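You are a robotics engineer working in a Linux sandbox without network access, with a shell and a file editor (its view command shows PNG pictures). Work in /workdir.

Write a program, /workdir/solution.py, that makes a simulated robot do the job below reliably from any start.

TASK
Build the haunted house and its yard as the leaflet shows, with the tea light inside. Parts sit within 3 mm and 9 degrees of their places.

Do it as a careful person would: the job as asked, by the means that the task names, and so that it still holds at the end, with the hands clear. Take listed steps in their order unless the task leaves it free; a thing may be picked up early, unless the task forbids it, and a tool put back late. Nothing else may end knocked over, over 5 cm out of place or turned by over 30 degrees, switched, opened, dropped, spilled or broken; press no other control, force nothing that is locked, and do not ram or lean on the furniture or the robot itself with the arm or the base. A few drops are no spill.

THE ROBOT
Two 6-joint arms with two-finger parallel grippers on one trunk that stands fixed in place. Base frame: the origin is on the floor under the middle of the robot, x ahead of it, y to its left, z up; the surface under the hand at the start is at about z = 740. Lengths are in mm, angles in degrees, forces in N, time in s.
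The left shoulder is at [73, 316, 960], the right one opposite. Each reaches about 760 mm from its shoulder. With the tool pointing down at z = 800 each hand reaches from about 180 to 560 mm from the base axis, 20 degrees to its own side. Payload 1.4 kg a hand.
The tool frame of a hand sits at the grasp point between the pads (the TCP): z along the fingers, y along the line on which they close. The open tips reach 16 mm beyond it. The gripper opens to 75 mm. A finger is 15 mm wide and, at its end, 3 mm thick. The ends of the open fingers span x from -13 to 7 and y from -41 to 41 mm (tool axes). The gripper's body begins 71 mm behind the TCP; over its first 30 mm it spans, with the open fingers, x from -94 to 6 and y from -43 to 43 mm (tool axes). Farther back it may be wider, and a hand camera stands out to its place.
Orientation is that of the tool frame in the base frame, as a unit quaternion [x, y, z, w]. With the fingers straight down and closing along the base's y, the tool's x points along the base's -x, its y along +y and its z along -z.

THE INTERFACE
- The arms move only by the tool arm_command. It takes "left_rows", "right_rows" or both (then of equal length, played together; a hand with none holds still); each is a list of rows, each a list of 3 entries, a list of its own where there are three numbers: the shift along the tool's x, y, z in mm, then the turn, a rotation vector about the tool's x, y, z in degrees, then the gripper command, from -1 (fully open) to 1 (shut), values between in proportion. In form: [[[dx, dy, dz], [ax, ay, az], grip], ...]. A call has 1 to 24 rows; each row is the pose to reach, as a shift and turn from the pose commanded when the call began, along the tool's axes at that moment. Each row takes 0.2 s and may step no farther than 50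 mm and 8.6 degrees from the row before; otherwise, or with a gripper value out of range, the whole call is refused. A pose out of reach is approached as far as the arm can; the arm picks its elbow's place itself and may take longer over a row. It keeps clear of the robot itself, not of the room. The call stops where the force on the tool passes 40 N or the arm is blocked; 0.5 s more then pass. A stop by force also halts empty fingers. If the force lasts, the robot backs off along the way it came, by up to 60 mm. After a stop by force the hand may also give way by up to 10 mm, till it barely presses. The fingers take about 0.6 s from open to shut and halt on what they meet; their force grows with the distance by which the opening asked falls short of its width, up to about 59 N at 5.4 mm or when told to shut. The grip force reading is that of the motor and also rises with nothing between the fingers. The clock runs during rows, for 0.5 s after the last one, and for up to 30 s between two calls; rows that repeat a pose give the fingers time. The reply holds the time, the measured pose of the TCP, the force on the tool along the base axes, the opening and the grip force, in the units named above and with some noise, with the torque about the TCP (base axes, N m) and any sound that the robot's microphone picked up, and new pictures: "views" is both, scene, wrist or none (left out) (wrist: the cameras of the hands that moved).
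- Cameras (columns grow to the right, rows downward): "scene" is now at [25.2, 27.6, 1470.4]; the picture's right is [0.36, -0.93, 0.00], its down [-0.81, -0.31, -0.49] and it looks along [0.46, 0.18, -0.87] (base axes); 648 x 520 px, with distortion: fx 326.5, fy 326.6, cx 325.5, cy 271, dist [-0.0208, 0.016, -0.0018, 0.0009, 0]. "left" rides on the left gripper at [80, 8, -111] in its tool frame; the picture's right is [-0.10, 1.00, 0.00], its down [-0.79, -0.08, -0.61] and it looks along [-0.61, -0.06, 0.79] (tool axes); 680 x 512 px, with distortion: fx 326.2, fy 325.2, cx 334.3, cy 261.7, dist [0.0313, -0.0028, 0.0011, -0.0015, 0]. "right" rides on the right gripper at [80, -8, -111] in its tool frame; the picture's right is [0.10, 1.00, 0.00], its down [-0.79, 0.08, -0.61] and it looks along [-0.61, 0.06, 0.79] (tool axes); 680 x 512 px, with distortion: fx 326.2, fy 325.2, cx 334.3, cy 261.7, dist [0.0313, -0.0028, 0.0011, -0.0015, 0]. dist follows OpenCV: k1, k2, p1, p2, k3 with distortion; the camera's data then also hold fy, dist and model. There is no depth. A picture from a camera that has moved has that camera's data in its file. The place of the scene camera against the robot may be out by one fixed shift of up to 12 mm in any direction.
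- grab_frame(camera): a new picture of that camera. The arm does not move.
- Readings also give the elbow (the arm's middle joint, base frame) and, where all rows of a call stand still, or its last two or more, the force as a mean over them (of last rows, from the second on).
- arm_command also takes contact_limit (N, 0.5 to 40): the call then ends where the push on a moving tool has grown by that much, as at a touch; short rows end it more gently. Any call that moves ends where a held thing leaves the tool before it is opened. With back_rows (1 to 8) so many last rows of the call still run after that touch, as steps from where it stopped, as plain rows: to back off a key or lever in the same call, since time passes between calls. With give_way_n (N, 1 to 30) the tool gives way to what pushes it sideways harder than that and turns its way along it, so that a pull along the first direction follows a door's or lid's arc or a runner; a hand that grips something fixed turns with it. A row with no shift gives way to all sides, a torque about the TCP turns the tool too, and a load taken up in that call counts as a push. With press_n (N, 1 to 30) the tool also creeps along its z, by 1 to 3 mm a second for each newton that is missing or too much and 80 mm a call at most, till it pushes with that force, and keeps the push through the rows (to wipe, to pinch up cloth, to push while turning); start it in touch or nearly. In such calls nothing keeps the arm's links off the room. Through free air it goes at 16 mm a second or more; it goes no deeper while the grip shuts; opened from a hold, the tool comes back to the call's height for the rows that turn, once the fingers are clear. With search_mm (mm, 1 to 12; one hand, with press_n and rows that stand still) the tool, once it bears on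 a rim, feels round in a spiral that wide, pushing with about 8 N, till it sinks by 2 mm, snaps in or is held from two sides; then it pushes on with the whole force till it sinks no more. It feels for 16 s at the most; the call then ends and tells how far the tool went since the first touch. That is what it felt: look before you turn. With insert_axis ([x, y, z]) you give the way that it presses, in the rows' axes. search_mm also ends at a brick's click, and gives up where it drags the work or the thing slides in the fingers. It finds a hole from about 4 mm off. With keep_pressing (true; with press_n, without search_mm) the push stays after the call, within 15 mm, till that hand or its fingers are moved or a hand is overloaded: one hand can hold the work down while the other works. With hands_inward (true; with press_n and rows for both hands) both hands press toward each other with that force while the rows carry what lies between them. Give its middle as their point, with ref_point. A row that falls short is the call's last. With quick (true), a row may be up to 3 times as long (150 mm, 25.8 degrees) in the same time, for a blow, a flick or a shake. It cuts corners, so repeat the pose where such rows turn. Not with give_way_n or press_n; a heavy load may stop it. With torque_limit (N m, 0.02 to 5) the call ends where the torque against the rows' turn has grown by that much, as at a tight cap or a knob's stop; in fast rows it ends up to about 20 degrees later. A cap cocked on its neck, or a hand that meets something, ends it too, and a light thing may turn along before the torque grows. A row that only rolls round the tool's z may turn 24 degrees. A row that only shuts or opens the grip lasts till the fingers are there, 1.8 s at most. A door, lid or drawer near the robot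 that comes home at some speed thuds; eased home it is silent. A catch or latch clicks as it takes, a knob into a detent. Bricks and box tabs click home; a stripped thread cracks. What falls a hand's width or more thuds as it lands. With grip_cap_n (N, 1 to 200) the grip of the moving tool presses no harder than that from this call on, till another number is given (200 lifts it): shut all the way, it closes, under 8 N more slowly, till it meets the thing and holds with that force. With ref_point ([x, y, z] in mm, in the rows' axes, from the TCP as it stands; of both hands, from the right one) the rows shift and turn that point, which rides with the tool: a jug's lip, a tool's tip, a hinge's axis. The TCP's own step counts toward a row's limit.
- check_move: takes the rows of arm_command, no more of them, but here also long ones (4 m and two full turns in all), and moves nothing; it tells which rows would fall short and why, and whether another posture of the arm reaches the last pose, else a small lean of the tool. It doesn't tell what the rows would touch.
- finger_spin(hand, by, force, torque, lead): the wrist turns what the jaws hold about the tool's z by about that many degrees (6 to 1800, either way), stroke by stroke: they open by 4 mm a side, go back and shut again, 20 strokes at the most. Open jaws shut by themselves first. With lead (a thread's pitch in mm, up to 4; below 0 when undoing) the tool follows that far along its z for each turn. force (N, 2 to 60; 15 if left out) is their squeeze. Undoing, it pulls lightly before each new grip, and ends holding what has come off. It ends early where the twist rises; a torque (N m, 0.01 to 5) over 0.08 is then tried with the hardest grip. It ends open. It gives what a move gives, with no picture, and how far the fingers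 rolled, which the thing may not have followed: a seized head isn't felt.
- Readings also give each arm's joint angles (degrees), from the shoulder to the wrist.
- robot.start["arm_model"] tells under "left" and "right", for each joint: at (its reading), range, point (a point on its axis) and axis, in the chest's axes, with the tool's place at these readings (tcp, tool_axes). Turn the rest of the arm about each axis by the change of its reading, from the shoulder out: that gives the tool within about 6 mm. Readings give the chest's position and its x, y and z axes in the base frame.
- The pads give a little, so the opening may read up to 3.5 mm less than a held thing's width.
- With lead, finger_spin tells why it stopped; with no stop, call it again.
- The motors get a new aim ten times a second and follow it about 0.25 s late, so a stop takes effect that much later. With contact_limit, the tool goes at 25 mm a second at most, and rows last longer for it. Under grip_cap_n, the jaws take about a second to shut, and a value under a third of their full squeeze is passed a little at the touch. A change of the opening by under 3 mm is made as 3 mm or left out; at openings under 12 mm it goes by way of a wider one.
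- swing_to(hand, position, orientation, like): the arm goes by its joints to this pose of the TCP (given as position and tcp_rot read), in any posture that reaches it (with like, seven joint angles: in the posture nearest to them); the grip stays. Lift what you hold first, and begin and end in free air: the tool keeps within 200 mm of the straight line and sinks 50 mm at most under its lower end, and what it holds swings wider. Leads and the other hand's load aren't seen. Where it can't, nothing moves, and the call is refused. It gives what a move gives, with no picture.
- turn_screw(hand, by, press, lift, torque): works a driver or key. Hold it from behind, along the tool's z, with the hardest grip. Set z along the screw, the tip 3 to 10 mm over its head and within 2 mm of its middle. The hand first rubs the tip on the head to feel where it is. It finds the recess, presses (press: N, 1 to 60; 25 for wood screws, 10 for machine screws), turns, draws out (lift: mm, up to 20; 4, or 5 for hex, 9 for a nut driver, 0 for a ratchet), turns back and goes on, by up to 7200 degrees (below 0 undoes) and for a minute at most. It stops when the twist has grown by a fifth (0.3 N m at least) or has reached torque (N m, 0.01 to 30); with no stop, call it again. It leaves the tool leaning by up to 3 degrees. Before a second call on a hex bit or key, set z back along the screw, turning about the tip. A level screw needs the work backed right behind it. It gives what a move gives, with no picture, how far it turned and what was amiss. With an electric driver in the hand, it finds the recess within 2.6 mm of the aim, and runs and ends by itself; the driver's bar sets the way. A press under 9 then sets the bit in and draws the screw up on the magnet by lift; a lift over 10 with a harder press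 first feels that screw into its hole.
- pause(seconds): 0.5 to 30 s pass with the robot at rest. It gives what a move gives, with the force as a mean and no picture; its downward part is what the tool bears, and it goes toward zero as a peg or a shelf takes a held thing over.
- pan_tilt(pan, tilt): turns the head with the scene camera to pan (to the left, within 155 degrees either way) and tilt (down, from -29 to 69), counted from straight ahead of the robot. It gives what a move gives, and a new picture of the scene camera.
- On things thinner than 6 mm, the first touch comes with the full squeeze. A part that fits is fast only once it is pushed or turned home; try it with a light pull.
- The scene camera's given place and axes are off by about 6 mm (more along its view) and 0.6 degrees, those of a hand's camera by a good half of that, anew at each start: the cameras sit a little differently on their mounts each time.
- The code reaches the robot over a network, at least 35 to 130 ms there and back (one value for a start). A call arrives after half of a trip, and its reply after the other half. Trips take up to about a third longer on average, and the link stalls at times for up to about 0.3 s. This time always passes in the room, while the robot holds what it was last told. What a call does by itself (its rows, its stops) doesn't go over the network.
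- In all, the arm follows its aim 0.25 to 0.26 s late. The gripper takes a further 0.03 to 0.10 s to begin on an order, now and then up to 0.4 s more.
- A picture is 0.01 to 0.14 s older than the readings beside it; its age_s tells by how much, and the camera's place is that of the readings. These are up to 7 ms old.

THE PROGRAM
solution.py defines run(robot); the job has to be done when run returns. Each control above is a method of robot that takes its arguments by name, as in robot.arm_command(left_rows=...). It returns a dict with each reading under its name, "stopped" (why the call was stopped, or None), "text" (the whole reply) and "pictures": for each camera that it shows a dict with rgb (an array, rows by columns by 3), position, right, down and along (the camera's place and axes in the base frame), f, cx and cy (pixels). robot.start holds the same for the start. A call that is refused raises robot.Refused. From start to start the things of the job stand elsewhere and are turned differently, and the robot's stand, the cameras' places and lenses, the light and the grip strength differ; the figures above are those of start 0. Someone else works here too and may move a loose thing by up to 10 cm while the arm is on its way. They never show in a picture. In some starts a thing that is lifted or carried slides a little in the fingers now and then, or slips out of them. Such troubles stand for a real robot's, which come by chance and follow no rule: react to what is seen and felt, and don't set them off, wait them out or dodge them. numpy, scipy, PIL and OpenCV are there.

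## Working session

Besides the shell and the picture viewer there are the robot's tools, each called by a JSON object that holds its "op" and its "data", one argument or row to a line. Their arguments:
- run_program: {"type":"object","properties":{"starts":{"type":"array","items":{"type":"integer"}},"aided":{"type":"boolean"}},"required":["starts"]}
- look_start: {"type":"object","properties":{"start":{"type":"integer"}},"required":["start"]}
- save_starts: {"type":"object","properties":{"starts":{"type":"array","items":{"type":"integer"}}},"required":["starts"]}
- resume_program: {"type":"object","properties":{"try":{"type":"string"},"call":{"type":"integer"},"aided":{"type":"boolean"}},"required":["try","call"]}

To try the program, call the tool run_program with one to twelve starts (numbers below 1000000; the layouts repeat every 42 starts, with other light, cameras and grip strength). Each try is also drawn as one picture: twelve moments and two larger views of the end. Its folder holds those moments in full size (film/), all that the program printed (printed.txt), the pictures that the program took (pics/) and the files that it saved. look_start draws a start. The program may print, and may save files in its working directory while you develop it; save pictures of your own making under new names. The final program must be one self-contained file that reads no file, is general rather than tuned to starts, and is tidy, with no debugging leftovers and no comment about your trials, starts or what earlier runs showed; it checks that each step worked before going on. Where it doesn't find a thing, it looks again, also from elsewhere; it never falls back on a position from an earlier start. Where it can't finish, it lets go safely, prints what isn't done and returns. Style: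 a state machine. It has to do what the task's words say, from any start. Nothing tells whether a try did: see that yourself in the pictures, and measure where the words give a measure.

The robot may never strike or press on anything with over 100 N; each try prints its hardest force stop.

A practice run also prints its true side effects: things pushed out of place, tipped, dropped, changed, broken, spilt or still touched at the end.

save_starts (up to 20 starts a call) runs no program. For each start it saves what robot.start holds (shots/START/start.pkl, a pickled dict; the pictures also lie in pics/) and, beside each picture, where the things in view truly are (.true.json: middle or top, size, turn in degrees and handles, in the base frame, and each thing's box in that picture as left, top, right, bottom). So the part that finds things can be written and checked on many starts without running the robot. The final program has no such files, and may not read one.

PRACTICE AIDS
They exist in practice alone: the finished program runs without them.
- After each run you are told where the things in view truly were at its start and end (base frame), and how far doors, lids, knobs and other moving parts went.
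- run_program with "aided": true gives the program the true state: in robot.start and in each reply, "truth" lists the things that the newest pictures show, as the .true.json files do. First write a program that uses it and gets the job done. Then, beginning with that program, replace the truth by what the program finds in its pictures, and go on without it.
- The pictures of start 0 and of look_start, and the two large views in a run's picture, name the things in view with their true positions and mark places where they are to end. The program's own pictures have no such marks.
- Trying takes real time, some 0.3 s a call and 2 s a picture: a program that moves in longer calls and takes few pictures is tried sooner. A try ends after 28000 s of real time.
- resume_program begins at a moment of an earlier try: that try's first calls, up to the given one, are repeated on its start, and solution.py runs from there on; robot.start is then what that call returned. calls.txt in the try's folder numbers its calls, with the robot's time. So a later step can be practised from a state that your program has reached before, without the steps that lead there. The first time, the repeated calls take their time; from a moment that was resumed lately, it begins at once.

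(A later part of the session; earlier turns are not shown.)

```bash
cd /workdir/dev; cat src/10_geometry.py src/20_models.py src/25_bodies.py src/28_kit.py
```

```text
import copy
import itertools
import math
from collections import Counter
from contextlib import suppress
from dataclasses import dataclass, replace
from enum import Enum, auto
from functools import cached_property, lru_cache

import cv2
import numpy as np
from scipy.sparse.csgraph import dijkstra
from scipy.spatial import ConvexHull
from scipy.spatial.transform import Rotation

# --------------------------------------------------------------------------
# Poses (4 x 4 matrices; mm and degrees)
# --------------------------------------------------------------------------


def turn(axis, degrees):
    """Turn about a coordinate axis; an array of angles gives an array of poses."""
    angle = np.radians(degrees)
    i, j = (axis + 1) % 3, (axis + 2) % 3
    T = np.zeros(np.shape(angle) + (4, 4))
    T[..., axis, axis] = T[..., 3, 3] = 1
    T[..., i, i] = T[..., j, j] = np.cos(angle)
    T[..., j, i] = np.sin(angle)
    T[..., i, j] = -T[..., j, i]
    return T


def shift(x=0.0, y=0.0, z=0.0):
    T = np.eye(4)
    T[:3, 3] = x, y, z
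    return T


def twist(v):
    """Pose from a shift and a rotation vector (six numbers, or rows of six)."""
    v = np.asarray(v, float)
    T = np.zeros(v.shape[:-1] + (4, 4))
    if v.ndim == 1:
        T[:3, :3] = cv2.Rodrigues(np.radians(v[3:]))[0]
    else:
        T[:, :3, :3] = Rotation.from_rotvec(v[:, 3:], degrees=True).as_matrix()
    T[..., :3, 3] = v[..., :3]
    T[..., 3, 3] = 1
    return T


def untwist(T):
    vector = Rotation.from_matrix(T[..., :3, :3]).as_rotvec(degrees=True)
    return np.concatenate([T[..., :3, 3], vector], -1)


inv = np.linalg.inv


def apply(T, points):
    """Points (n, 3) moved by a pose, or by each of an array of poses."""
    return np.asarray(points, float) @ np.swapaxes(T[..., :3, :3], -1, -2) + T[..., None, :3, 3]


def norm(v):
    return np.linalg.norm(v, axis=-1)


def unit(v):
    return v / np.maximum(norm(v), 1e-9)[..., None]


def gap(A, B):
    """Distance and angle between two poses."""
    d = untwist(inv(A) @ B)
    return norm(d[..., :3]), norm(d[..., 3:])


def heading(T):
    return math.degrees(math.atan2(T[1, 0], T[0, 0]))


def flat(x, y, z, yaw):
    return shift(x, y, z) @ turn(2, yaw)


# --------------------------------------------------------------------------
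# The robot
# --------------------------------------------------------------------------

SIDE = {"left": 1.0, "right": -1.0}
OTHER = {"left": "right", "right": "left"}
SHOULDER = np.array([60.0, 300.0, 960.0])
SHOULDER_OUT, UPPER_ARM, FOREARM, ELBOW_OUT, WRIST = 20.0, 264.0, 245.0, 60.0, 73.7
HAND = np.array([44.1, 0.0, 166.5])
JOINT_RANGE = np.array([[-148, 173], [-88, 118], [2, 175], [-88, 88], [2, 178], [-118, 118.0]])
FULL_OPENING = 75.0
DOWN = turn(1, 180)


def links(hand, q):
    """Frames of the six joints and of the tool, for one posture or rows of them."""
    s, q = SIDE[hand], np.asarray(q, float)
    steps = (shift(*SHOULDER * (1, s, 1)) @ turn(2, -s * q[..., 0]),
             shift(x=SHOULDER_OUT) @ turn(1, q[..., 1]),
             shift(z=UPPER_ARM) @ turn(1, q[..., 2]),
             shift(-ELBOW_OUT, 0, FOREARM) @ turn(1, q[..., 3]),
             shift(z=WRIST) @ turn(0, s * (90 - q[..., 4])),
             turn(2, -s * q[..., 5]),
             shift(*HAND))
    frames = [steps[0]]
    for step in steps[1:]:
        frames.append(frames[-1] @ step)
    return frames


def forward(hand, q):
    return links(hand, q)[-1]


def backward(hand, T):
    """Joint angles for a tool pose or an array of them; NaN where it is too far."""
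    s = SIDE[hand]
    wrist = T[..., :3, 3] - T[..., :3, 0] * HAND[0] - T[..., :3, 2] * HAND[2] - SHOULDER * (1, s, 1)
    azimuth = np.arctan2(wrist[..., 1], wrist[..., 0])
    cos, sin = np.cos(azimuth), np.sin(azimuth)
    sideways = cos[..., None] * T[..., 1, :3] - sin[..., None] * T[..., 0, :3]
    pitch = np.arctan2(cos * T[..., 0, 2] + sin * T[..., 1, 2], T[..., 2, 2]) % (2 * math.pi)
    lean, roll = np.arcsin(np.clip(-sideways[..., 2], -1, 1)), np.arctan2(sideways[..., 0], sideways[..., 1])
    out = np.hypot(wrist[..., 0], wrist[..., 1]) - SHOULDER_OUT - WRIST * np.sin(pitch)
    up = wrist[..., 2] - WRIST * np.cos(pitch)
    fore = math.hypot(FOREARM, ELBOW_OUT)
    cosine = (out**2 + up**2 - UPPER_ARM**2 - fore**2) / (2 * UPPER_ARM * fore)
    bend = np.arccos(np.where(abs(cosine) <= 1, cosine, np.nan))
    shoulder = np.arctan2(out, up) - np.arctan2(fore * np.sin(bend), UPPER_ARM + fore * cosine)
    elbow = bend + math.atan2(ELBOW_OUT, FOREARM)
    return np.degrees(np.stack([-s * azimuth, shoulder, elbow, pitch - shoulder - elbow, math.pi / 2 - s * lean, -s * roll], -1))


def drawn_in(hand, T, distance):
    """A tool pose, shifted toward the shoulder."""
    return shift(*distance * unit(SHOULDER * (1, SIDE[hand], 1) - apply(T, [-HAND])[0])) @ T


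def posture_of(hand, T):
    """Joint angles for a pose that the arm has taken, even at its very limit."""
    return next(q for q in (backward(hand, drawn_in(hand, T, short)) for short in range(0, 200, 2)) if not np.isnan(q).any())


def slack(q):
    """Degrees left to the nearest joint stop, or half the millimetres to a stretched arm; negative out of reach."""
    room = np.minimum(q - JOINT_RANGE[:, 0], JOINT_RANGE[:, 1] - q).min(-1)
    bend = q[..., 2] - math.degrees(math.atan2(ELBOW_OUT, FOREARM))
    return np.nan_to_num(np.minimum(room, (0.0196 * bend * abs(bend) - 1) / 2), nan=-90.0)


def hand_weight_torques(hand, q):
    """About the four joints that the hand's weight bends."""
    frames = links(hand, q)
    middle = apply(frames[-1], [(-35, 0, -110)])[..., 0, :]
    axes = [frames[j][..., :3, 1] for j in (1, 2, 3)] + [-SIDE[hand] * frames[4][..., :3, 0]]
    return np.stack([(axis * np.cross(middle - frames[j + 1][..., :3, 3], (0, 0, -0.012))).sum(-1)
                     for j, axis in enumerate(axes)], -1)


def camera_mount(hand):
    return shift(80.4, 7.9 * SIDE[hand], -111.3) @ turn(2, 90 + 5.6 * SIDE[hand]) @ turn(0, -37.76)
# --------------------------------------------------------------------------
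# The kit: every piece is a few extruded outlines
# --------------------------------------------------------------------------

TABLE_Z, BOARD, THICK, TAB, SLOT = 740.0, 12.0, 4.0, 7.7, 4.6


class Prism:
    """An outline with holes, extruded from `low` to `high` along the z of its frame.

    Cut edges are burnt dark. `face` tells how the faces look: "dark", "light" (lighter than
    anything seen in their holes), "lit" (lighter than all around), "painted" or "hidden".
    """

    CELL = 0.5

    def __init__(self, outline, low, high, face="painted", holes=(), frame=None, step=2.0, burnt=True):
        self.outline = np.asarray(outline, float)
        self.holes = [np.asarray(h, float)[::-1] for h in holes]
        self.low, self.high, self.face, self.burnt = low, high, face, burnt
        self.frame = np.eye(4) if frame is None else frame
        rims = [self._rim(self.outline, step)] + [self._rim(h, 2.0) for h in self.holes]
        self.points, self.normals, self.lengths = (np.concatenate(x) for x in zip(*rims))
        self.in_hole = np.arange(len(self.points)) >= len(rims[0][0])
        self.box = np.array([np.r_[self.outline.min(0), low], np.r_[self.outline.max(0), high]])
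        self.origin = self.box[0, :2] - 30
        size = np.int32((self.box[1, :2] + 30 - self.origin) / self.CELL)
        solid = np.zeros(size[::-1], np.uint8)
        cv2.fillPoly(solid, [np.int32(np.round((self.outline - self.origin) / self.CELL * 16))], 1, shift=4)
        self.field = self.CELL * (cv2.distanceTransform(1 - solid, cv2.DIST_L2, 5)
                                  - cv2.distanceTransform(solid, cv2.DIST_L2, 5) + solid)

    @staticmethod
    def _rim(corners, step):
        points, normals, lengths = [], [], []
        for a, b in zip(corners, np.roll(corners, -1, 0)):
            length = norm(b - a)
            if length < 1.2:
                continue
            along = (b - a) / length
            count = max(1, round((length - 1.5) / step))
            at = 0.75 + (np.arange(count) + 0.5) * (length - 1.5) / count
            points += list(a + at[:, None] * along)
            normals += [(along[1], -along[0])] * count
            lengths += [length / count] * count
        return np.array(points), np.array(normals), np.array(lengths)

    def distance(self, points):
        """Signed distance of points given in the prism's frame."""
        cells = (points[..., :2] - self.origin) / self.CELL
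        kept = np.clip(cells, 0, np.array(self.field.shape[::-1]) - 1.0)
        index = np.int32(kept + 0.5)
        side = self.field[index[..., 1], index[..., 0]] + 0.8 * self.CELL * norm(cells - kept)
        level = np.maximum(self.low - points[..., 2], points[..., 2] - self.high)
        return np.where((side > 0) & (level > 0), np.hypot(side, level), np.maximum(side, level))

    def hides(self, points, eye, margin):
        """Which of the points lie behind this prism, seen from the eye (all in its frame)."""
        first, last = ray_in_box(points, eye, self.box + [[-margin], [margin]])
        hit = np.flatnonzero(first < last)
        hidden = np.zeros(len(points), bool)
        at = first[hit, None] + (last - first)[hit, None] * np.linspace(0.02, 0.98, 16)
        probes = points[hit, None] + at[..., None] * (eye - points[hit])[:, None]
        hidden[hit] = self.distance(probes).min(1) < margin
        return hidden

    def edges(self, eye):
        """Edges facing the eye: points, tangents, way to the brighter side, whether that is known, length."""
        facing = ((eye[:2] - self.points) * self.normals).sum(1) > 0
        out = np.c_[self.normals, np.zeros(len(facing))]
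        along = np.cross((0, 0, 1.0), out)
        found = []
        for level, up in ((self.low, -1.0), (self.high, 1.0)):
            points = np.c_[self.points, np.full(len(facing), level)]
            if (eye[2] - level) * up <= 0:
                keep, bright, known = facing & ~self.in_hole, np.tile((0, 0, up), (len(out), 1)), self.burnt
            elif self.face == "dark":
                keep, bright, known = ~facing, out, True
            else:
                keep, bright = np.ones_like(facing), -out
                known = (facing & self.burnt) | (self.in_hole & (self.face == "light")) | (self.face == "lit")
            known = np.broadcast_to(known, keep.shape)
            found.append((points[keep], along[keep], bright[keep], known[keep], self.lengths[keep]))
        sides = unit(np.roll(self.outline, -1, 0) - self.outline) @ [[0, -1], [1, 0]]
        before = np.roll(sides, 1, 0)
        sight = eye[:2] - self.outline
        convex = before[:, 0] * sides[:, 1] - before[:, 1] * sides[:, 0] > 0
        grazed = np.flatnonzero(convex & ((sight * sides).sum(1) * (sight * before).sum(1) < 0))
        count = max(3, round((self.high - self.low) / 2))
        for part in (np.arange(count) + 1) / (count + 1):
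            n = len(grazed)
            found.append((np.c_[self.outline[grazed], np.full(n, self.low + part * (self.high - self.low))],
                          np.tile((0, 0, 1.0), (n, 1)), np.c_[(sides + before)[grazed], np.zeros(n)],
                          np.full(n, self.burnt), np.full(n, 2.0)))
        return [np.concatenate(x) for x in zip(*found)]


def ray_in_box(points, eye, box):
    """The stretch of each way from a point (0) to the eye (1) that lies in a box."""
    way = eye - points
    way = np.where(abs(way) < 1e-9, 1e-9, way)
    a, b = (box[0] - points) / way, (box[1] - points) / way
    return np.maximum(np.minimum(a, b).max(-1), 0), np.minimum(np.maximum(a, b).min(-1), 1)


def mirrored(half):
    """A closed outline from its right half, listed from the bottom up."""
    return list(half) + [(-x, z) for x, z in reversed(half) if x > 1e-6]


def arc(x, y, rx, ry, first, last, count):
    return [(x + rx * math.cos(a), y + ry * math.sin(a)) for a in np.radians(np.linspace(first, last, count))]


def circle(x, y, r, count=24):
    return arc(x, y, r, r, 0, 360 - 360 / count, count)


def oblong(x, y, width, depth):
    return [(x + i * width / 2, y + j * depth / 2) for i, j in ((-1, -1), (1, -1), (1, 1), (-1, 1))]


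def tab(half):
    return [(half - 1.5, 0), (half, 1.5), (half, TAB)]


def slit(x, mouth, end):
    """A cross-lap slit with a flared mouth, from left to right."""
    flare = mouth + math.copysign(2.3, end - mouth)
    return [(x - 3.6, mouth), (x - 2.3, flare), (x - 2.3, end), (x + 2.3, end), (x + 2.3, flare), (x + 3.6, mouth)]


def plate(outline, face="painted", holes=()):
    """An upright plate: x along it, y across it, z up from its foot."""
    return [Prism(outline, -THICK / 2, THICK / 2, face, holes, turn(0, 90))]


def gable(half_tab, holes):
    return plate(mirrored(tab(half_tab) + slit(42, TAB, 42.7) + [
        (54, TAB), (54, 77.7), (35.8, 93.9), (39.2, 97.7), (39, 99.8), (29.7, 108.1), (27.6, 108.2),
        (24.2, 104.2), (3.4, 122.7), (2.3, 120.7), (2.3, 110.7)]), holes=holes)


SHAPES = {
    "wall": plate(mirrored(tab(19) + [(54, TAB), (54, 77.7)] + slit(42, 77.7, 42.4)[::-1])),
    "door gable": gable(23, [[(-10.7, 13.5), (10.7, 13.5)] + arc(0, 44.5, 10.7, 10.7, 0, 180, 7)]),
    "window gable": gable(15, [circle(0, 85.7, 9.2, 14)]),
    "ridge": plate([(-63.5, 0)] + slit(-52, 0, 10.8) + slit(32, 0, 10.8) + [(63.5, 0), (63.5, 39)]
                   + slit(52, 39, 27.2)[::-1]
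                   + [p for x in (30.8, 16.5, 2.2, -12.1) for p in ((x + 4.3, 39), (x, 44.5), (x - 4.3, 39))]
                   + [(-26, 39), (-26, 56.6), (-23, 56.6), (-23, 63), (-47, 63), (-47, 56.6), (-44, 56.6),
                      (-44, 39), (-63.5, 39)]),
    "bat": plate(mirrored(slit(0, 0, 11.8)[3:] + [
        (8.3, 0), (11, 11.4), (19.4, 9.2), (23.4, 16), (31.8, 15), (36.8, 24.4), (28.2, 36.6), (16.4, 37.8),
        (9.2, 31.4), (7.2, 42), (3, 35.8)]), "dark"),
    "forked tree": plate(mirrored(tab(10) + [
        (15.5, TAB), (9.4, 20.5), (9.4, 57.5), (24, 77), (32, 83), (34.3, 86.5), (32, 89.5), (25, 87), (25, 109),
        (21, 111), (17.5, 109), (17, 80), (6.5, 65.5), (3.8, 65), (2.3, 62), (2.3, 37.5)]), "dark"),
    "tall tree": plate(mirrored(slit(0, 0, 30.5)[3:] + [
        (16.5, 0), (9.5, 16), (9.5, 68), (20, 79.5), (30, 81), (32, 84.5), (29.5, 87.5), (19, 85.5), (8.6, 76),
        (6.4, 91), (19.3, 106.5), (18, 110.5), (14.7, 110.3), (5.6, 100), (3.6, 122)]), "dark"),
    "fence": plate(mirrored(tab(27.2) + [(36.5, TAB)] + [
        p for x in (32, 19.2, 6.4) for p in ((x + 4.5, 39), (x + 4.5, 40.7), (x, 46.7), (x - 4.5, 40.7), (x - 4.5, 39))])),
    "ghost": plate(mirrored(tab(12) + [(18.5, TAB), (16.2, 35), (25, 42), (26, 45.5), (23, 48.5), (14.7, 45.3)]
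                            + arc(0, 51.5, 14.5, 14.5, 0, 90, 6))),
    "pumpkin": plate(mirrored(tab(15.7) + arc(7, 25, 18, 19, -55, 90, 9) + [(3.3, 43.6), (3.3, 52)])),
    "gravestone": plate(mirrored(tab(7.5) + [(13.5, TAB)] + arc(0, 34.2, 13.5, 13.5, 0, 90, 6))),
}

HOUSE = (-35.0, 42.0)
BASE_SLOTS = [(-35, 84, 30.6, SLOT), (-35, 0, 46.6, SLOT), (-77, 42, SLOT, 38.6), (7, 42, SLOT, 38.6),
              (74, 55, 20.6, SLOT), (48, -18, 15.6, SLOT), (92, -18, 15.6, SLOT), (22, -58, 32, SLOT),
              (70, -96, 55, SLOT), (-70, -96, 55, SLOT), (-85, -52, 24.6, SLOT)]
SHAPES["base"] = [Prism(oblong(0, 0, 228, 220), -BOARD, 0, "light",
                        [oblong(*s) for s in BASE_SLOTS] + [circle(*HOUSE, 20.3)], step=6)]

ROOF_SLOPE, DORMER = 41.63, 16.0
SHAPES["roof board"] = [  # x down the slope from the slots' middle, z up from the underside
    Prism([(-32.1, -52)] + [p for y in np.arange(-45.5, 46, 13) for p in arc(36.9, y, 6.5, 6.5, -90, 60, 6)]
          + [(36.9, 52), (-32.1, 52)], 0, THICK, "dark", [oblong(0, y, 15.6, SLOT) for y in (-42, 42)]),
    Prism(oblong(1, 0, 26, 24), THICK, THICK + DORMER, "hidden"),
    Prism(oblong(1, 0, 23, 21), THICK + DORMER, THICK + DORMER + 0.1, "lit")]
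SHAPES["tea light"] = [Prism(circle(0, 0, 19, 32), 0, 18, "lit", burnt=False),
                       Prism(circle(0, 0, 4.5, 10), 18, 37, "hidden")]
SHAPES["rack"] = [Prism(oblong(0, 0, 260, 290), -BOARD, 0, step=6)]


@lru_cache(maxsize=None)
def kind_of(name):
    return next(kind for kind in SHAPES if kind in name)


def skin_of(kind):
    """Points on a piece's edges."""
    return np.concatenate([apply(prism.frame, np.c_[rim, np.full(len(rim), level)])
                           for prism in SHAPES[kind] for level in (prism.low, prism.high)
                           for rim in (prism.outline, prism.points[~prism.in_hole][::2])])


SKINS = {kind: skin_of(kind) for kind in SHAPES}


# --------------------------------------------------------------------------
# The room that the robot takes up
# --------------------------------------------------------------------------


class Hull:
    """A convex solid, given by its corners."""

    def __init__(self, corners, spacing):
        self.corners = np.array(corners, float)
        hull = ConvexHull(self.corners)
        self.planes = np.unique(hull.equations.round(4), axis=0)
        dense = []
        for a, b, c in self.corners[hull.simplices]:
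            n = int(max(norm(b - a), norm(c - a), norm(c - b)) * 3 / spacing) + 1
            dense += [a + (b - a) * i / n + (c - a) * j / n for i in range(n + 1) for j in range(n + 1 - i)]
        dense = np.array(dense)
        skin, far = list(self.corners), norm(dense[:, None] - self.corners).min(1)
        while far.max() > 0.7 * spacing:
            skin.append(dense[far.argmax()])
            far = np.minimum(far, norm(dense - skin[-1]))
        self.skin = np.array(skin)

    def distance(self, points):
        return (points @ self.planes[:, :3].T + self.planes[:, 3]).max(-1)

    def hides(self, points, eye, margin):
        here = points @ self.planes[:, :3].T + self.planes[:, 3] - margin
        there = self.planes[:, :3] @ eye + self.planes[:, 3] - margin
        cut = here / np.where(here == there, 1e-9, here - there)
        first = np.where(here > 0, np.where(there > 0, 2, cut), 0).max(1)
        return first < np.where((here <= 0) & (there > 0), cut, 1).min(1)


def block(x, y, z):
    return [(i, j, k) for i in x for j in y for k in z]


FINGER_CUTS = [block((-5, 6.5), (0, 2.5), (15.5,)), block((-22, 6.5), (0, 6), (-9,)),
               block((-58, 6.5), (0, 23), (-52,)), block((-94, 6.5), (0, 29), (-71,))]
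FINGER = [Hull(a + b, spacing) for a, b, spacing in zip(FINGER_CUTS, FINGER_CUTS[1:], (5, 9, 13))]
HOUSING = [Hull(block((-94, 6), (-46, 46), (-101, -66)), 14),
           Hull([(x, y, z) for x, y in circle(-44, 0, 36, 8) for z in (-175, -101)], 20)]
CAMERA_BOX = block((-15, 15), (-15, 15), (-28, 2))
CAMERA = {hand: [Hull(apply(camera_mount(hand), CAMERA_BOX), 12),
                 Hull(block((-10,), (-6, 8), (-140, -124)) + list(apply(camera_mount(hand), block((-8, 8), (-8, 8), (-14,)))), 16)]
          for hand in SIDE}


def hand_solids(hand, opening):
    """The hand's solids, each with its frame in the tool's."""
    jaws = [np.diag([1.0, side, 1, 1]) @ shift(y=opening / 2) for side in (1, -1)]
    return [(hull, jaw) for jaw in jaws for hull in FINGER] + [(hull, np.eye(4)) for hull in HOUSING + CAMERA[hand]]


@lru_cache(maxsize=64)
def hand_skin(hand, opening):
    return np.concatenate([apply(frame, hull.skin) for hull, frame in hand_solids(hand, opening)])


ARM_BALLS = ([(1, (0, 0, z), 42) for z in (0, 55, 110, 165, 215)] + [(2, (0, 0, 0), 55), (2, (-55, 0, 15), 55)]
             + [(2, (-60, 0, z), 42) for z in (70, 115, 160, 200)] + [(3, (0, 0, 0), 48), (3, (0, 0, 36), 48), (3, (-58, 0, 70), 44), (4, (0, 0, 0), 42)])
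ARM_RADII = np.array([radius for _, _, radius in ARM_BALLS], float)


def arm_balls(frames):
    return np.stack([apply(frames[link], [point])[..., 0, :] for link, point, _ in ARM_BALLS], -2)
# --------------------------------------------------------------------------
# The leaflet, and how each piece can be held
# --------------------------------------------------------------------------

TOP, RACK_DEPTH, RECESS_DEPTH = TABLE_Z + BOARD, 8.0, 8.0


@dataclass(eq=False)
class Spot:
    """Somewhere for a piece to sit."""
    board: str
    place: np.ndarray  # in the board's frame
    joint: str = "slot"  # or "lap", "pegs", "recess", "flat"
    stroke: float = TAB  # from where the piece first meets its mates to its place
    mates: tuple = ()


def rack_slots(rack, places):
    return {name: Spot(rack, flat(x, y, -RACK_DEPTH, yaw), "slot", RACK_DEPTH) for name, (x, y, yaw) in places.items()}


STOCK = rack_slots("left rack", {
    "door gable": (-68, 105, 0), "window gable": (68, 105, 0), "forked tree": (-60, 20, 0), "tall tree": (60, 20, 0),
    "left wall": (-68, -55, 0), "right wall": (68, -55, 0), "ridge": (-54.3, -120, 180), "bat": (80, -120, 0),
}) | rack_slots("right rack", {
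    "left gravestone": (-105, 30, 0), "ghost": (-35, 30, 0), "right gravestone": (30, 30, 0), "pumpkin": (98, 30, 0),
    "left fence": (-60, 100, 0), "right fence": (60, 100, 0)})

RACKS, WALLS, GABLES = ("left rack", "right rack"), ("left wall", "right wall"), ("window gable", "door gable")
BOARDS, LYING = ("base",) + RACKS, Spot(None, np.eye(4), "flat", 0)
ROOFS = ("left roof board", "right roof board")
LOOSE = ROOFS + ("tea light",)
ON_SLOPE = turn(1, ROOF_SLOPE) @ shift(x=40.3)
LEAFLET = {  # in the order of its steps
    "tea light": Spot("base", flat(*HOUSE, -RECESS_DEPTH, 0), "recess", RECESS_DEPTH),
    "left wall": Spot("base", flat(-77, 42, -TAB, 90)),
    "right wall": Spot("base", flat(7, 42, -TAB, 90)),
    "window gable": Spot("base", flat(-35, 84, -TAB, 0), "lap", 70, WALLS),
    "door gable": Spot("base", flat(-35, 0, -TAB, 0), "lap", 70, WALLS),
    "ridge": Spot("base", flat(-35, 32, 92.2, -90), "lap", 22.8, GABLES),
    "left roof board": Spot("base", flat(*HOUSE, 118, 180) @ ON_SLOPE, "pegs", 6.5, GABLES),
    "right roof board": Spot("base", flat(*HOUSE, 118, 0) @ ON_SLOPE, "pegs", 6.5, GABLES),
    "bat": Spot("base", flat(-35, -20, 107.6, 0), "lap", 23.6, ("ridge",)),
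    "forked tree": Spot("base", flat(74, 55, -TAB, 0)),
    "tall tree": Spot("base", flat(74, 55, 0, 90), "lap", 57.3, ("forked tree",)),
    "left gravestone": Spot("base", flat(48, -18, -TAB, 0)),
    "right gravestone": Spot("base", flat(92, -18, -TAB, 0)),
    "pumpkin": Spot("base", flat(22, -58, -TAB, 0)),
    "ghost": Spot("base", flat(-85, -52, -TAB, 0)),
    "left fence": Spot("base", flat(-70, -96, -TAB, 0)),
    "right fence": Spot("base", flat(70, -96, -TAB, 0)),
}


def poses_at(spot, name):
    """The poses, in the board's frame, in which a piece sits rightly at a spot."""
    if kind_of(name) == "tea light":
        yaws = range(0, 360, 45)
    else:
        yaws = (0,) if spot is LEAFLET[name] and kind_of(name) in ("ridge", "roof board") else (0, 180)
    return [spot.place @ turn(2, yaw) for yaw in yaws]


def half_foot(name):
    """Half the length of the part of a plate that stands in a slot."""
    outline = SHAPES[kind_of(name)][0].outline
    return outline[outline[:, 1] < 3, 0].max()


FINGERTIP, PAD = 15.5, 5.0  # beyond the tool's point
PAD_PLACES = {  # where the middle of the pads may lie on each plate, the best first
    "wall": [(0, 56)], "door gable": [(0, 95), (0, 75)], "window gable": [(0, 102), (0, 66)],
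    "ridge": [(-10, 24), (10, 24)], "bat": [(-14, 26), (14, 26)], "forked tree": [(0, 48), (0, 56), (0, 36)],
    "tall tree": [(0, 88), (0, 98)], "fence": [(0, 29)], "ghost": [(0, 46), (0, 55), (0, 34)],
    "pumpkin": [(0, 30), (0, 35)], "gravestone": [(0, 31), (0, 38)],
}
EDGE_PLACES = {  # x, z, width
    "gravestone": (0, 27, 27.0), "forked tree": (0, 40, 18.8), "tall tree": (0, 55, 19.0), "ghost": (0, 23, 34.8),
    "ridge": (-35, 59.8, 24.0), "pumpkin": (0, 25, 50.0)}


@dataclass
class Grasp:
    pose: np.ndarray  # of the tool, in the piece's frame
    width: float
    cost: float


def face_grasps(pads):
    return [Grasp(shift(x, 0, z) @ turn(1, tilt) @ turn(2, flip) @ DOWN @ shift(z=-PAD), THICK, (tilt / 45)**2 + 0.2 * rank)
            for rank, (x, z) in enumerate(pads) for tilt in range(-70, 71, 10) for flip in (0, 180)]


def edge_grasps(kind, x, z, width):
    """Grasps of a narrow plate by its two edges, which let the hand lean out of the plate's plane."""
    grasps = [Grasp(flat(x, 0, z, 90) @ turn(1, tilt) @ turn(2, flip) @ DOWN @ shift(z=-PAD), width, 6 + (tilt / 60)**2)
              for tilt in range(-60, 61, 15) for flip in (0, 180)]
    prism = SHAPES[kind][0]
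    return [grasp for grasp in grasps
            if prism.distance(apply(inv(prism.frame) @ grasp.pose, hand_skin("left", width + 9))).min() > 2]


def side_grasps(x, y, lowest, sides, tilts):
    """Grasps of an upright block by its sides (closing direction: width), with the fingers above a level."""
    grasps = []
    for (yaw, width), tilt, flip in itertools.product(sides.items(), tilts, (0, 180)):
        pose = turn(1, tilt) @ turn(2, flip) @ DOWN @ shift(z=3 - FINGERTIP)
        depth = apply(pose, np.concatenate(FINGER_CUTS))[:, 2].min()
        if depth > -7:
            grasps.append(Grasp(flat(x, y, lowest - depth, yaw) @ pose, width, (tilt / 35)**2))
    return grasps


GRASPS = {kind: face_grasps(pads) for kind, pads in PAD_PLACES.items()}
for kind, place in EDGE_PLACES.items():
    GRASPS[kind] += edge_grasps(kind, *place)
GRASPS["roof board"] = side_grasps(1, 0, THICK + 1.5, {0: 24, 90: 26}, range(-50, 51, 10))
GRASPS["tea light"] = side_grasps(0, 0, RECESS_DEPTH + 0.5, {0: 38, 30: 38, 60: 38, 90: 38, 120: 38, 150: 38}, (-30, -15, 0, 15, 30))
GRASPS["base"] = (side_grasps(-84.2, 42, -6.5, {90: 59.6}, range(-50, 51, 10))
                  + side_grasps(-35, 85.7, -6.5, {0: 48.6}, range(-50, 51, 10)))


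def hooking(joint, side):
    """How a piece is led into a tight joint: it leans, so that one edge dips in, and is drawn against the far wall.

    Gives that edge in the piece's frame, the way to draw it along y, and the lean.
    """
    edge, draw, lean = {"slot": (2.0, 1, 16.0), "recess": (19.0, 1, 9.0), "pegs": (44.0, -1, 12.0)}[joint]
    return np.array([0, edge * side, 0]), draw * side, -lean * side


def leaning(edge, lean, offset):
    """A piece's pose, relative to its upright pose at the joint's mouth, when it leans about an edge."""
    return shift(*(edge + offset)) @ turn(0, lean) @ shift(*-edge)
```

```bash
cd /workdir/dev; cat src/30_belief.py src/35_room.py src/50_moving.py
```

```text
# --------------------------------------------------------------------------
# What is known: one Kalman filter over the arms' errors and the things' poses
# --------------------------------------------------------------------------

ARM_ERRORS = {  # block: spread before anything is seen
    "stand": [2.5, 2.5, 1.5, 0.2, 0.2, 0.3],
    "zero": [0.7, 1.0, 1.0, 2.0, 2.0, 3.0],
    "gain": [0.15, 0.3, 0.2, 0.25, 0.25, 0.15],
    "sag": [0.1, 0.15, 0.4, 0.5],
    "wobble": [0.04, 0.04, 0.05, 0.15, 0.1, 0.12],
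    "mount": [2.3, 2.0, 4.5, 0.3, 0.3, 0.3],
}
MIDDLE_POSTURE = np.array([0, 40, 70, 60, 90, 0.0])
BACKLASH = 0.125


@dataclass
class Thing:
    kind: str
    parent: str  # a thing, a hand or None for the room
    nominal: np.ndarray


@dataclass
class ArmState:
    reading: np.ndarray = None
    joints: np.ndarray = None
    opening: float = FULL_OPENING
    force: np.ndarray = None
    play: float = 0.0  # how far the first joint's link trails its motor


class Belief:
    def __init__(self):
        self.blocks, self.x, self.P = {}, np.zeros(0), np.zeros((0, 0))
        self.things, self.keep_out = {}, []
        self.arms = {hand: ArmState() for hand in SIDE}
        for hand in SIDE:
            for block, spread in ARM_ERRORS.items():
                self.restart((hand, block), spread)
        self.restart(("scene", "mount"), [7, 7, 10, 0.6, 0.6, 0.6])

    def restart(self, key, spread):
        if key not in self.blocks:
            self.blocks[key] = np.arange(len(spread)) + len(self.x)
            self.x, self.P = np.pad(self.x, (0, len(spread))), np.pad(self.P, (0, len(spread)))
        at = self.blocks[key]
        self.x[at] = self.P[at] = self.P[:, at] = 0
        self.P[at, at] = np.square(spread)

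    def loosen(self, name, spread, frame=np.eye(4)):
        """Allow for a small move of a thing, along and about the axes of a frame within it."""
        at = self.blocks[name]
        moves = untwist(frame @ twist(0.01 * np.diag(spread)) @ inv(frame)) * 100
        self.P[np.ix_(at, at)] += moves.T @ moves

    def spread(self, name):
        at = self.blocks[name]
        return np.sqrt(self.P[at, at])

    def put(self, name, parent, pose, spread):
        """Believe a thing to be at a pose in its parent's frame."""
        self.things[name] = Thing(kind_of(name), parent, pose)
        self.restart(name, spread)

    def attach(self, name, parent, spread):
        self.put(name, parent, inv(self.pose(parent)) @ self.pose(name), spread)

    def children(self, parent):
        return [name for name, thing in self.things.items() if thing.parent == parent]

    def read(self, reply):
        for hand, arm in self.arms.items():
            if hand + "_position" not in reply:
                continue
            reading = shift(*reply[hand + "_position"])
            reading[:3, :3] = Rotation.from_quat(reply[hand + "_tcp_rot"]).as_matrix()
            joints = np.delete(np.array(reply[hand + "_joint angles"], float), 2)
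            if arm.joints is not None:
                self._follow(hand, joints - arm.joints)
            arm.reading, arm.joints = reading, joints
            arm.opening = reply[hand + "_grip_width"]
            arm.force = np.array(reply[hand + "_contact_force"], float)

    def _follow(self, hand, moved):
        """A moving arm takes up its backlash and forgets its last small errors."""
        arm = self.arms[hand]
        arm.play = float(np.clip(arm.play - moved[0], -BACKLASH, BACKLASH))
        kept = np.exp(-np.maximum(abs(moved) - 0.1, 0) / 3 - max(norm(moved) - 0.2, 0) / 25)
        at = self.blocks[hand, "wobble"]
        self.x[at] *= kept
        self.P[at] *= kept[:, None]
        self.P[:, at] *= kept
        self.P[at, at] += (1 - kept**2) * np.square(ARM_ERRORS["wobble"])

    def joint_errors(self, hand, q, x, play):
        part = {block: x[..., self.blocks[hand, block]] for block in ARM_ERRORS}
        errors = part["zero"] + part["wobble"] + part["gain"] * np.radians(q - MIDDLE_POSTURE)
        errors[..., 0] += play
        errors[..., 1:5] += part["sag"] * hand_weight_torques(hand, q)
        return errors

    def stand(self, hand, x):
        shoulder = shift(*SHOULDER * (1, SIDE[hand], 1))
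        return shoulder @ twist(x[..., self.blocks[hand, "stand"]]) @ inv(shoulder)

    def correction(self, hand, q, x=None, play=0.0):
        """The pose that turns a tool reading at this posture into the tool's true pose."""
        x = self.x if x is None else x
        return self.stand(hand, x) @ forward(hand, q + self.joint_errors(hand, q, x, play)) @ inv(forward(hand, q))

    def tools(self, hand, postures):
        """Where the tool truly is when the joints read so."""
        return self.stand(hand, self.x) @ forward(hand, postures + self.joint_errors(hand, postures, self.x, 0.0))

    def postures(self, hand, tools):
        """About what the joints read when the tool is truly at these poses."""
        return backward(hand, inv(self.stand(hand, self.x)) @ tools) - self.x[self.blocks[hand, "zero"]]

    def posture(self, hand, tool):
        """Just what they read at one pose."""
        q = self.postures(hand, tool)
        return q + self.x[self.blocks[hand, "zero"]] - self.joint_errors(hand, q, self.x, self.arms[hand].play)

    def pose(self, name, x=None):
        """True pose of a thing or a tool in the room; rows of states give an array of poses."""
        x = self.x if x is None else x
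        if name is None:
            return np.eye(4)
        if name in SIDE:
            arm = self.arms[name]
            return self.correction(name, arm.joints, x, arm.play) @ arm.reading
        return self.pose(self.things[name].parent, x) @ self.local(name, x)

    def local(self, name, x=None):
        return self.things[name].nominal @ twist((self.x if x is None else x)[..., self.blocks[name]])

    def mount(self, hand, x=None):
        return camera_mount(hand) @ twist((self.x if x is None else x)[..., self.blocks[hand, "mount"]])

    def camera(self, picture, x=None):
        x = self.x if x is None else x
        if picture.camera in SIDE:
            return self.pose(picture.camera, x) @ self.mount(picture.camera, x)
        return picture.given @ twist(x[..., self.blocks["scene", "mount"]])

    def predict(self, relation):
        """A pose that depends on the state: its value, Jacobian and covariance."""
        poses = relation(np.vstack([self.x, self.x + 1e-3 * np.eye(len(self.x))]))
        H = untwist(inv(poses[0]) @ poses[1:]).T / 1e-3
        return poses[0], H, H @ self.P @ H.T + np.diag([1e-3] * 3 + [1e-4] * 3)

    def learn(self, relation, H, prior, found, posterior):
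        """Take over the pose and covariance that a measurement gave for a relation."""
        gain = self.P @ H.T @ inv(prior)
        for _ in range(3):
            self.x = self.x + gain @ untwist(inv(relation(self.x)) @ found)
        self.P = self.P - gain @ (prior - posterior) @ gain.T
        self.P = (self.P + self.P.T) / 2
# --------------------------------------------------------------------------
# The room at one moment: what is in the way of a hand or of a camera
# --------------------------------------------------------------------------

FAR = 30.0  # clearances are not told apart beyond this
ROBOT_BOXES = np.array([[(-90, -450, 790), (170, 450, 866)], [(-70, -30, 860), (10, 50, 1600)]], float)
HOME = np.array([-8, -5, 100, 62, 90, -8.0])
PARKED = np.array([-45, -10, 100, 70, 90, 0.0])


def box_distance(points, box):
    beyond = np.maximum(box[0] - points, points - box[1])
    return norm(np.maximum(beyond, 0)) + np.minimum(beyond.max(-1), 0)


class Room:
    def __init__(self, belief):
        self.belief = belief
        self.poses = {name: belief.pose(name) for name in belief.things}
        self.tools = {hand: belief.pose(hand) for hand in SIDE}
        self.postures = {hand: arm.joints for hand, arm in belief.arms.items()}
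        self.openings = {hand: arm.opening for hand, arm in belief.arms.items()}
        self.loads = {hand: belief.children(hand) for hand in SIDE}
        self.keep_out = list(belief.keep_out)

    def suppose(self, hand, tool, opening=None):
        """Imagine a hand, with its load, at another pose."""
        for name in self.loads[hand]:
            self.poses[name] = tool @ inv(self.tools[hand]) @ self.poses[name]
        self.tools[hand], self.postures[hand] = tool, np.nan_to_num(self.belief.postures(hand, tool))
        self.openings[hand] = self.openings[hand] if opening is None else opening
        return self

    def with_poses(self, poses):
        room = copy.copy(self)
        room.poses = self.poses | poses
        return room

    def lying_on(self, board):
        """The loose things that lie on a board."""
        size = SHAPES[kind_of(board)][0].box[1, :2]
        return [name for name in LOOSE if self.belief.things[name].parent is None
                and (abs((inv(self.poses[board]) @ self.poses[name])[:2, 3]) < size).all()]

    def moved(self, board, pose):
        """The room after a board has moved, with what is on it."""
        move = pose @ inv(self.poses[board])
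        return self.with_poses({name: move @ self.poses[name]
                                for name in [board, *self.belief.children(board), *self.lying_on(board)]})

    def emptied(self):
        """The room with nothing in the hands."""
        room = copy.copy(self)
        room.loads = {hand: [] for hand in SIDE}
        return room

    def solids(self, skip=()):
        return [(name, prism, pose @ prism.frame) for name, pose in self.poses.items() if name not in skip
                for prism in SHAPES[kind_of(name)]]

    def distances(self, points, skip=()):
        """Distance of each point (n, 3) to the things and to the table."""
        least = np.minimum(points[:, 2] - TABLE_Z, FAR)
        for _, prism, frame in self.solids(skip):
            corners = apply(frame, block(*prism.box.T))
            low, high = corners.min(0) - FAR, corners.max(0) + FAR
            near = np.flatnonzero(points[:, 2] < high[2])
            near = near[((points[near] > low) & (points[near] < high)).all(1)]
            least[near] = np.minimum(least[near], prism.distance(apply(inv(frame), points[near])))
        return least

    def skin(self, hand, opening):
        """Points on a hand and its load, in the tool's frame."""
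        return np.concatenate([hand_skin(hand, round(opening))] + [
            apply(inv(self.tools[hand]) @ self.poses[name], SKINS[kind_of(name)]) for name in self.loads[hand]])

    def balls(self, hand, tools):
        return arm_balls(links(hand, np.nan_to_num(self.belief.postures(hand, tools))))

    def clearance(self, hand, tools, opening=None, skip=(), alone=False, rough=False):
        """Least room round an arm, its hand and its load, for each of an array of tool poses."""
        opening = self.openings[hand] if opening is None else opening
        skin = self.skin(hand, opening)
        skip = [*skip, *self.loads[hand], *(self.loads[OTHER[hand]] if alone else ())]
        points = apply(tools, skin[::3] if rough else skin)
        least = self.distances(points.reshape(-1, 3), skip).reshape(points.shape[:2]).min(1)
        few = points[:, ::1 if rough else 3]
        balls = self.balls(hand, tools)
        boxes = [(np.eye(4), box) for box in ROBOT_BOXES] + self.keep_out
        for frame, box in boxes:
            least = np.minimum(least, box_distance(apply(inv(frame), few), box).min(1))
        for frame, box in boxes + [(frame, prism.box) for _, prism, frame in self.solids(skip)]:
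            least = np.minimum(least, (box_distance(apply(inv(frame), balls[:, 2:]), box) - ARM_RADII[2:]).min(1))
        own = norm(few[:, :, None] - balls[:, None, :10]) - ARM_RADII[:10] + 10
        least = np.minimum(least, own.min((1, 2)))
        return least if alone else np.minimum(least, self._from_other_arm(hand, few, balls))

    def from_other_arm(self, hand, tools):
        return self._from_other_arm(hand, apply(tools, self.skin(hand, self.openings[hand])[::3]), self.balls(hand, tools))

    def _from_other_arm(self, hand, points, balls):
        other = OTHER[hand]
        theirs = arm_balls(links(other, self.postures[other]))
        apart = norm(balls[:, :, None] - theirs) - ARM_RADII[:, None] - ARM_RADII
        least = np.minimum(apart.min((1, 2)), (norm(points[:, :, None] - theirs) - ARM_RADII).min((1, 2)))
        for hull, frame in hand_solids(other, self.openings[other]):
            back = inv(self.tools[other] @ frame)
            least = np.minimum(least, hull.distance(apply(back, points)).min(1))
            least = np.minimum(least, (hull.distance(apply(back, balls)) - ARM_RADII).min(1))
        return least - 10

    def hidden(self, points, eye, camera, skip=(), snug=()):
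        """Which points an eye does not see. Things in `snug` may touch the points."""
        hidden = np.zeros(len(points), bool)
        for name, prism, frame in self.solids(skip):
            back = inv(frame)
            hidden |= prism.hides(apply(back, points), apply(back, [eye])[0], -0.35 if name in snug else 1.0)
        for box in ROBOT_BOXES[:1]:
            hidden |= np.less(*ray_in_box(points, eye, box))
        for hand in SIDE:
            for hull, frame in hand_solids(hand, self.openings[hand])[:-2 if hand == camera else None]:
                back = inv(self.tools[hand] @ frame)
                hidden |= hull.hides(apply(back, points), apply(back, [eye])[0], 1.0 if hand == camera else 2.5)
            balls = arm_balls(links(hand, self.postures[hand])) - eye
            ways = points - eye
            along = np.clip(ways @ balls.T / (ways**2).sum(1)[:, None], 0, 1)
            hidden |= (norm(along[..., None] * ways[:, None] - balls) < ARM_RADII).any(1)
        return hidden

    def edges_seen(self, name, view, camera, lens):
        """The edges of a thing that a camera at the pose `view` shows."""
        pose = self.poses[name]
        edges = facing_edges(SHAPES[kind_of(name)], (inv(pose) @ view)[:3, 3])
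        points = apply(inv(view) @ pose, edges.points)
        edges = edges[lens.shows(lens.project(points)) & (points[:, 2] > 30)]
        snug = [self.belief.things[name].parent, *BOARDS]
        return edges[~self.hidden(apply(pose, edges.points), view[:3, 3], camera, [name], snug)]

    def route(self, hand, goal, rng, margin=14.0):
        """Postures that lead to the goal with room to spare, or None."""
        ends = np.array([self.postures[hand], goal])
        tools = self.belief.tools(hand, ends)
        at_ends = self.clearance(hand, tools)

        def free(a, b):
            count = int(way_length(hand, a, b) / 14) + 2
            way = self.belief.tools(hand, a + np.linspace(0, 1, count)[:, None] * (b - a))
            need = np.minimum(margin, np.min([at_ends[i] - 2 + 0.15 * gap(tools[i], way)[0] for i in (0, 1)], 0))
            return all((self.clearance(hand, way[k::3]) >= need[k::3]).all() for k in range(min(3, count)))

        nodes = [*ends, HOME]
        for q, tool in zip(ends, tools):
            nodes += [q - (0, lift, 0, 0, 0, 0) for lift in (7, 18, 35)]
            nodes += [self.belief.postures(hand, T) for T in (shift(z=40) @ tool, shift(z=100) @ tool, tool @ shift(z=-50))]
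        known = {}
        for _ in range(4):
            nodes = nodes[:2] + [q for q in nodes[2:] if slack(q) > 0.5]
            way = lazy_search(np.array(nodes), free, known)
            if way is not None:
                return [nodes[i] for i in way[1:]]
            more = ends[rng.integers(0, 2, 40)] + rng.normal(0, 18, (40, 6)) - (0, 15, 0, 0, 0, 0)
            more = more[slack(more) > 2]
            nodes += list(more[self.clearance(hand, self.belief.tools(hand, more)) > margin][:8])
        return None


def way_length(hand, a, b):
    """About how far the hand's farthest point goes between two postures."""
    distances, angles = gap(*(lambda way: (way[:-1], way[1:]))(forward(hand, a + np.linspace(0, 1, 5)[:, None] * (b - a))))
    return distances.sum() + 1.5 * angles.sum()


def lazy_search(nodes, free, known, most=40):
    """Shortest way from node 0 to node 1; only the links that it would use are checked."""
    lengths = norm((nodes[:, None] - nodes) * (1, 1, 1, 0.6, 0.6, 0.4)) + 5
    for _ in range(most):
        for (i, j), is_free in known.items():
            lengths[i, j] = lengths[j, i] = lengths[i, j] if is_free else np.inf
        costs, before = dijkstra(lengths, indices=0, return_predecessors=True)
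        if np.isinf(costs[1]):
            return None
        way = [1]
        while way[0] != 0:
            way.insert(0, before[way[0]])
        for link in (tuple(sorted(pair)) for pair in zip(way, way[1:])):
            if link not in known:
                known[link] = free(nodes[link[0]], nodes[link[1]])
            if not known[link]:
                break
        else:
            return way
    return None
# --------------------------------------------------------------------------
# Moving the arms
# --------------------------------------------------------------------------

STICTION = np.array([0.09, 0.42, 0.22, 0.2, 0.1, 0.3])  # how far each joint trails its command while it moves
STIFFNESS = np.array([80, 80, 80, 12, 10, 10]) * 1000 * math.pi / 180  # N mm per degree


class Trouble(Exception):
    """A step did not go as it should."""


class NoRoute(Trouble):
    """An arm cannot get there; it has touched nothing."""


def between(A, B, step=49.0, turn_step=8.4):
    """Poses on the straight way from A to B, without A."""
    d = untwist(inv(A) @ B)
    count = max(1, math.ceil(norm(d[:3]) / step), math.ceil(norm(d[3:]) / turn_step))
    return ramp(A, B, count)


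def ramp(A, B, count):
    return list(A @ twist(np.arange(1, count + 1)[:, None] / count * untwist(inv(A) @ B)))


class Arms:
    def __init__(self, robot, belief, rng):
        self.robot, self.belief, self.rng = robot, belief, rng
        belief.read(robot.start)
        self.aims = {hand: arm.reading for hand, arm in belief.arms.items()}
        self.grips = {hand: -1.0 for hand in SIDE}

    def play(self, hand, aims, **options):
        """Lead a hand through poses given as the arm reads them."""
        aims = [pose for A, B in zip([self.aims[hand], *aims], aims) for pose in between(A, B)]
        for first in range(0, len(aims), 24):
            some = aims[first:first + 24]
            steps = untwist(inv(self.aims[hand]) @ np.array(some))
            rows = [[step[:3].tolist(), step[3:].tolist(), self.grips[hand]] for step in steps]
            reply = self.robot.arm_command(**{hand + "_rows": rows}, **options)
            self.belief.read(reply)
            short = next((reply[key] for key in reply if "reach" in key), None)
            self.aims[hand] = self.belief.arms[hand].reading if short or reply["stopped"] else some[-1]
            if short:
                raise NoRoute(f"the {hand} arm fell short: {short}")
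            if reply["stopped"]:
                raise Trouble(f"the {hand} arm stopped: {reply['stopped']}")

    def set_opening(self, hand, opening):
        """The jaws go to this opening with the hand's next move."""
        self.grips[hand] = 1 - 2 * opening / FULL_OPENING

    def jaws(self, hand, opening, **options):
        self.set_opening(hand, opening)
        self.play(hand, [self.aims[hand]] * 2, **options)

    def posture_for(self, hand, goal):
        """The posture for a true tool pose, or for one a little short of it."""
        for short in (0, 2, 4):
            posture = self.belief.posture(hand, drawn_in(hand, goal, short))
            if slack(posture) > -1:
                return posture
        raise NoRoute(f"a pose is out of the {hand} arm's reach")

    def travel(self, hand, posture, insist=False, step=45.0):
        """Go to a posture round all obstacles; if it insists, also by a narrow way."""
        room = Room(self.belief)
        room.openings[hand] = max(room.openings[hand], (1 - self.grips[hand]) * FULL_OPENING / 2)
        route = room.route(hand, posture, self.rng) or insist and room.route(hand, posture, self.rng, 4.0)
        if not route:
            raise NoRoute(f"no free way for the {hand} arm")
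        aims, last = [], posture_of(hand, self.aims[hand])
        for q in route:
            fine = forward(hand, last + np.linspace(0, 1, 41)[:, None] * (q - last))
            distances, angles = gap(fine[:-1], fine[1:])
            along = np.r_[0, np.cumsum(np.maximum(distances / step, angles / 7.5))]
            parts = np.interp(np.linspace(0, along[-1], math.ceil(along[-1]) + 2)[1:], along, np.linspace(0, 1, 41))
            aims += list(forward(hand, last + parts[:, None] * (q - last)))
            aims.append(aims[-1])
            last = q
        self.play(hand, aims)

    def park(self, hand, posture=PARKED):
        if abs(self.belief.arms[hand].joints - posture).max() > 3:
            self.travel(hand, posture, posture is PARKED)

    def go(self, hand, goal, then=()):
        """Travel to a true tool pose. The other arm makes way for it, and for the poses that follow."""
        posture, other = self.posture_for(hand, goal), OTHER[hand]
        for aside in (self.belief.arms[other].joints, HOME, PARKED):
            room = Room(self.belief).suppose(other, self.belief.tools(other, aside))
            if aside is PARKED or room.from_other_arm(hand, np.array([goal, *then])).min() > 22:
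                try:
                    self.park(other, aside)
                    return self.travel(hand, posture, aside is PARKED)
                except NoRoute:
                    if aside is PARKED:
                        raise

    def slide(self, hand, *goals, step=15.0):
        """Go straight to each of some true tool poses; the joints are led by as much as friction holds them back."""
        aims, last = [], posture_of(hand, self.belief.arms[hand].reading)
        for goal in goals:
            wanted = self.posture_for(hand, goal)
            start, end = forward(hand, np.array([last, wanted]) + STICTION * np.clip((wanted - last) / 0.08, -1, 1))
            aims += [start] + between(start, end, step, 3.0)
            last = wanted
        self.play(hand, aims)

    def settle(self, hand, goal, tolerance, frame=np.eye(4), tries=4):
        """Correct the tool's pose until a frame that rides on it is where it should be."""
        for _ in range(tries):
            if (abs(untwist(inv(goal @ frame) @ self.belief.pose(hand) @ frame)[:3]) < tolerance).all():
                return
            self.slide(hand, goal)

    def bearing(self, hand, goal, force, point, command=None):
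        """The command under which the tool, held at a true pose, exerts a force at a point: alone, or on top of a command."""
        wanted = self.posture_for(hand, goal)
        moved = apply(forward(hand, wanted + np.vstack([np.zeros(6), 0.01 * np.eye(6)])), apply(inv(goal), [point]))[:, 0]
        torques = (moved[1:] - moved[0]) @ force / math.radians(0.01)
        return forward(hand, (wanted if command is None else posture_of(hand, command)) + torques / STIFFNESS)

    def relax(self, hand):
        """Stop pushing, and stay where the arm is."""
        self.play(hand, ramp(self.aims[hand], self.belief.arms[hand].reading, 2))
```

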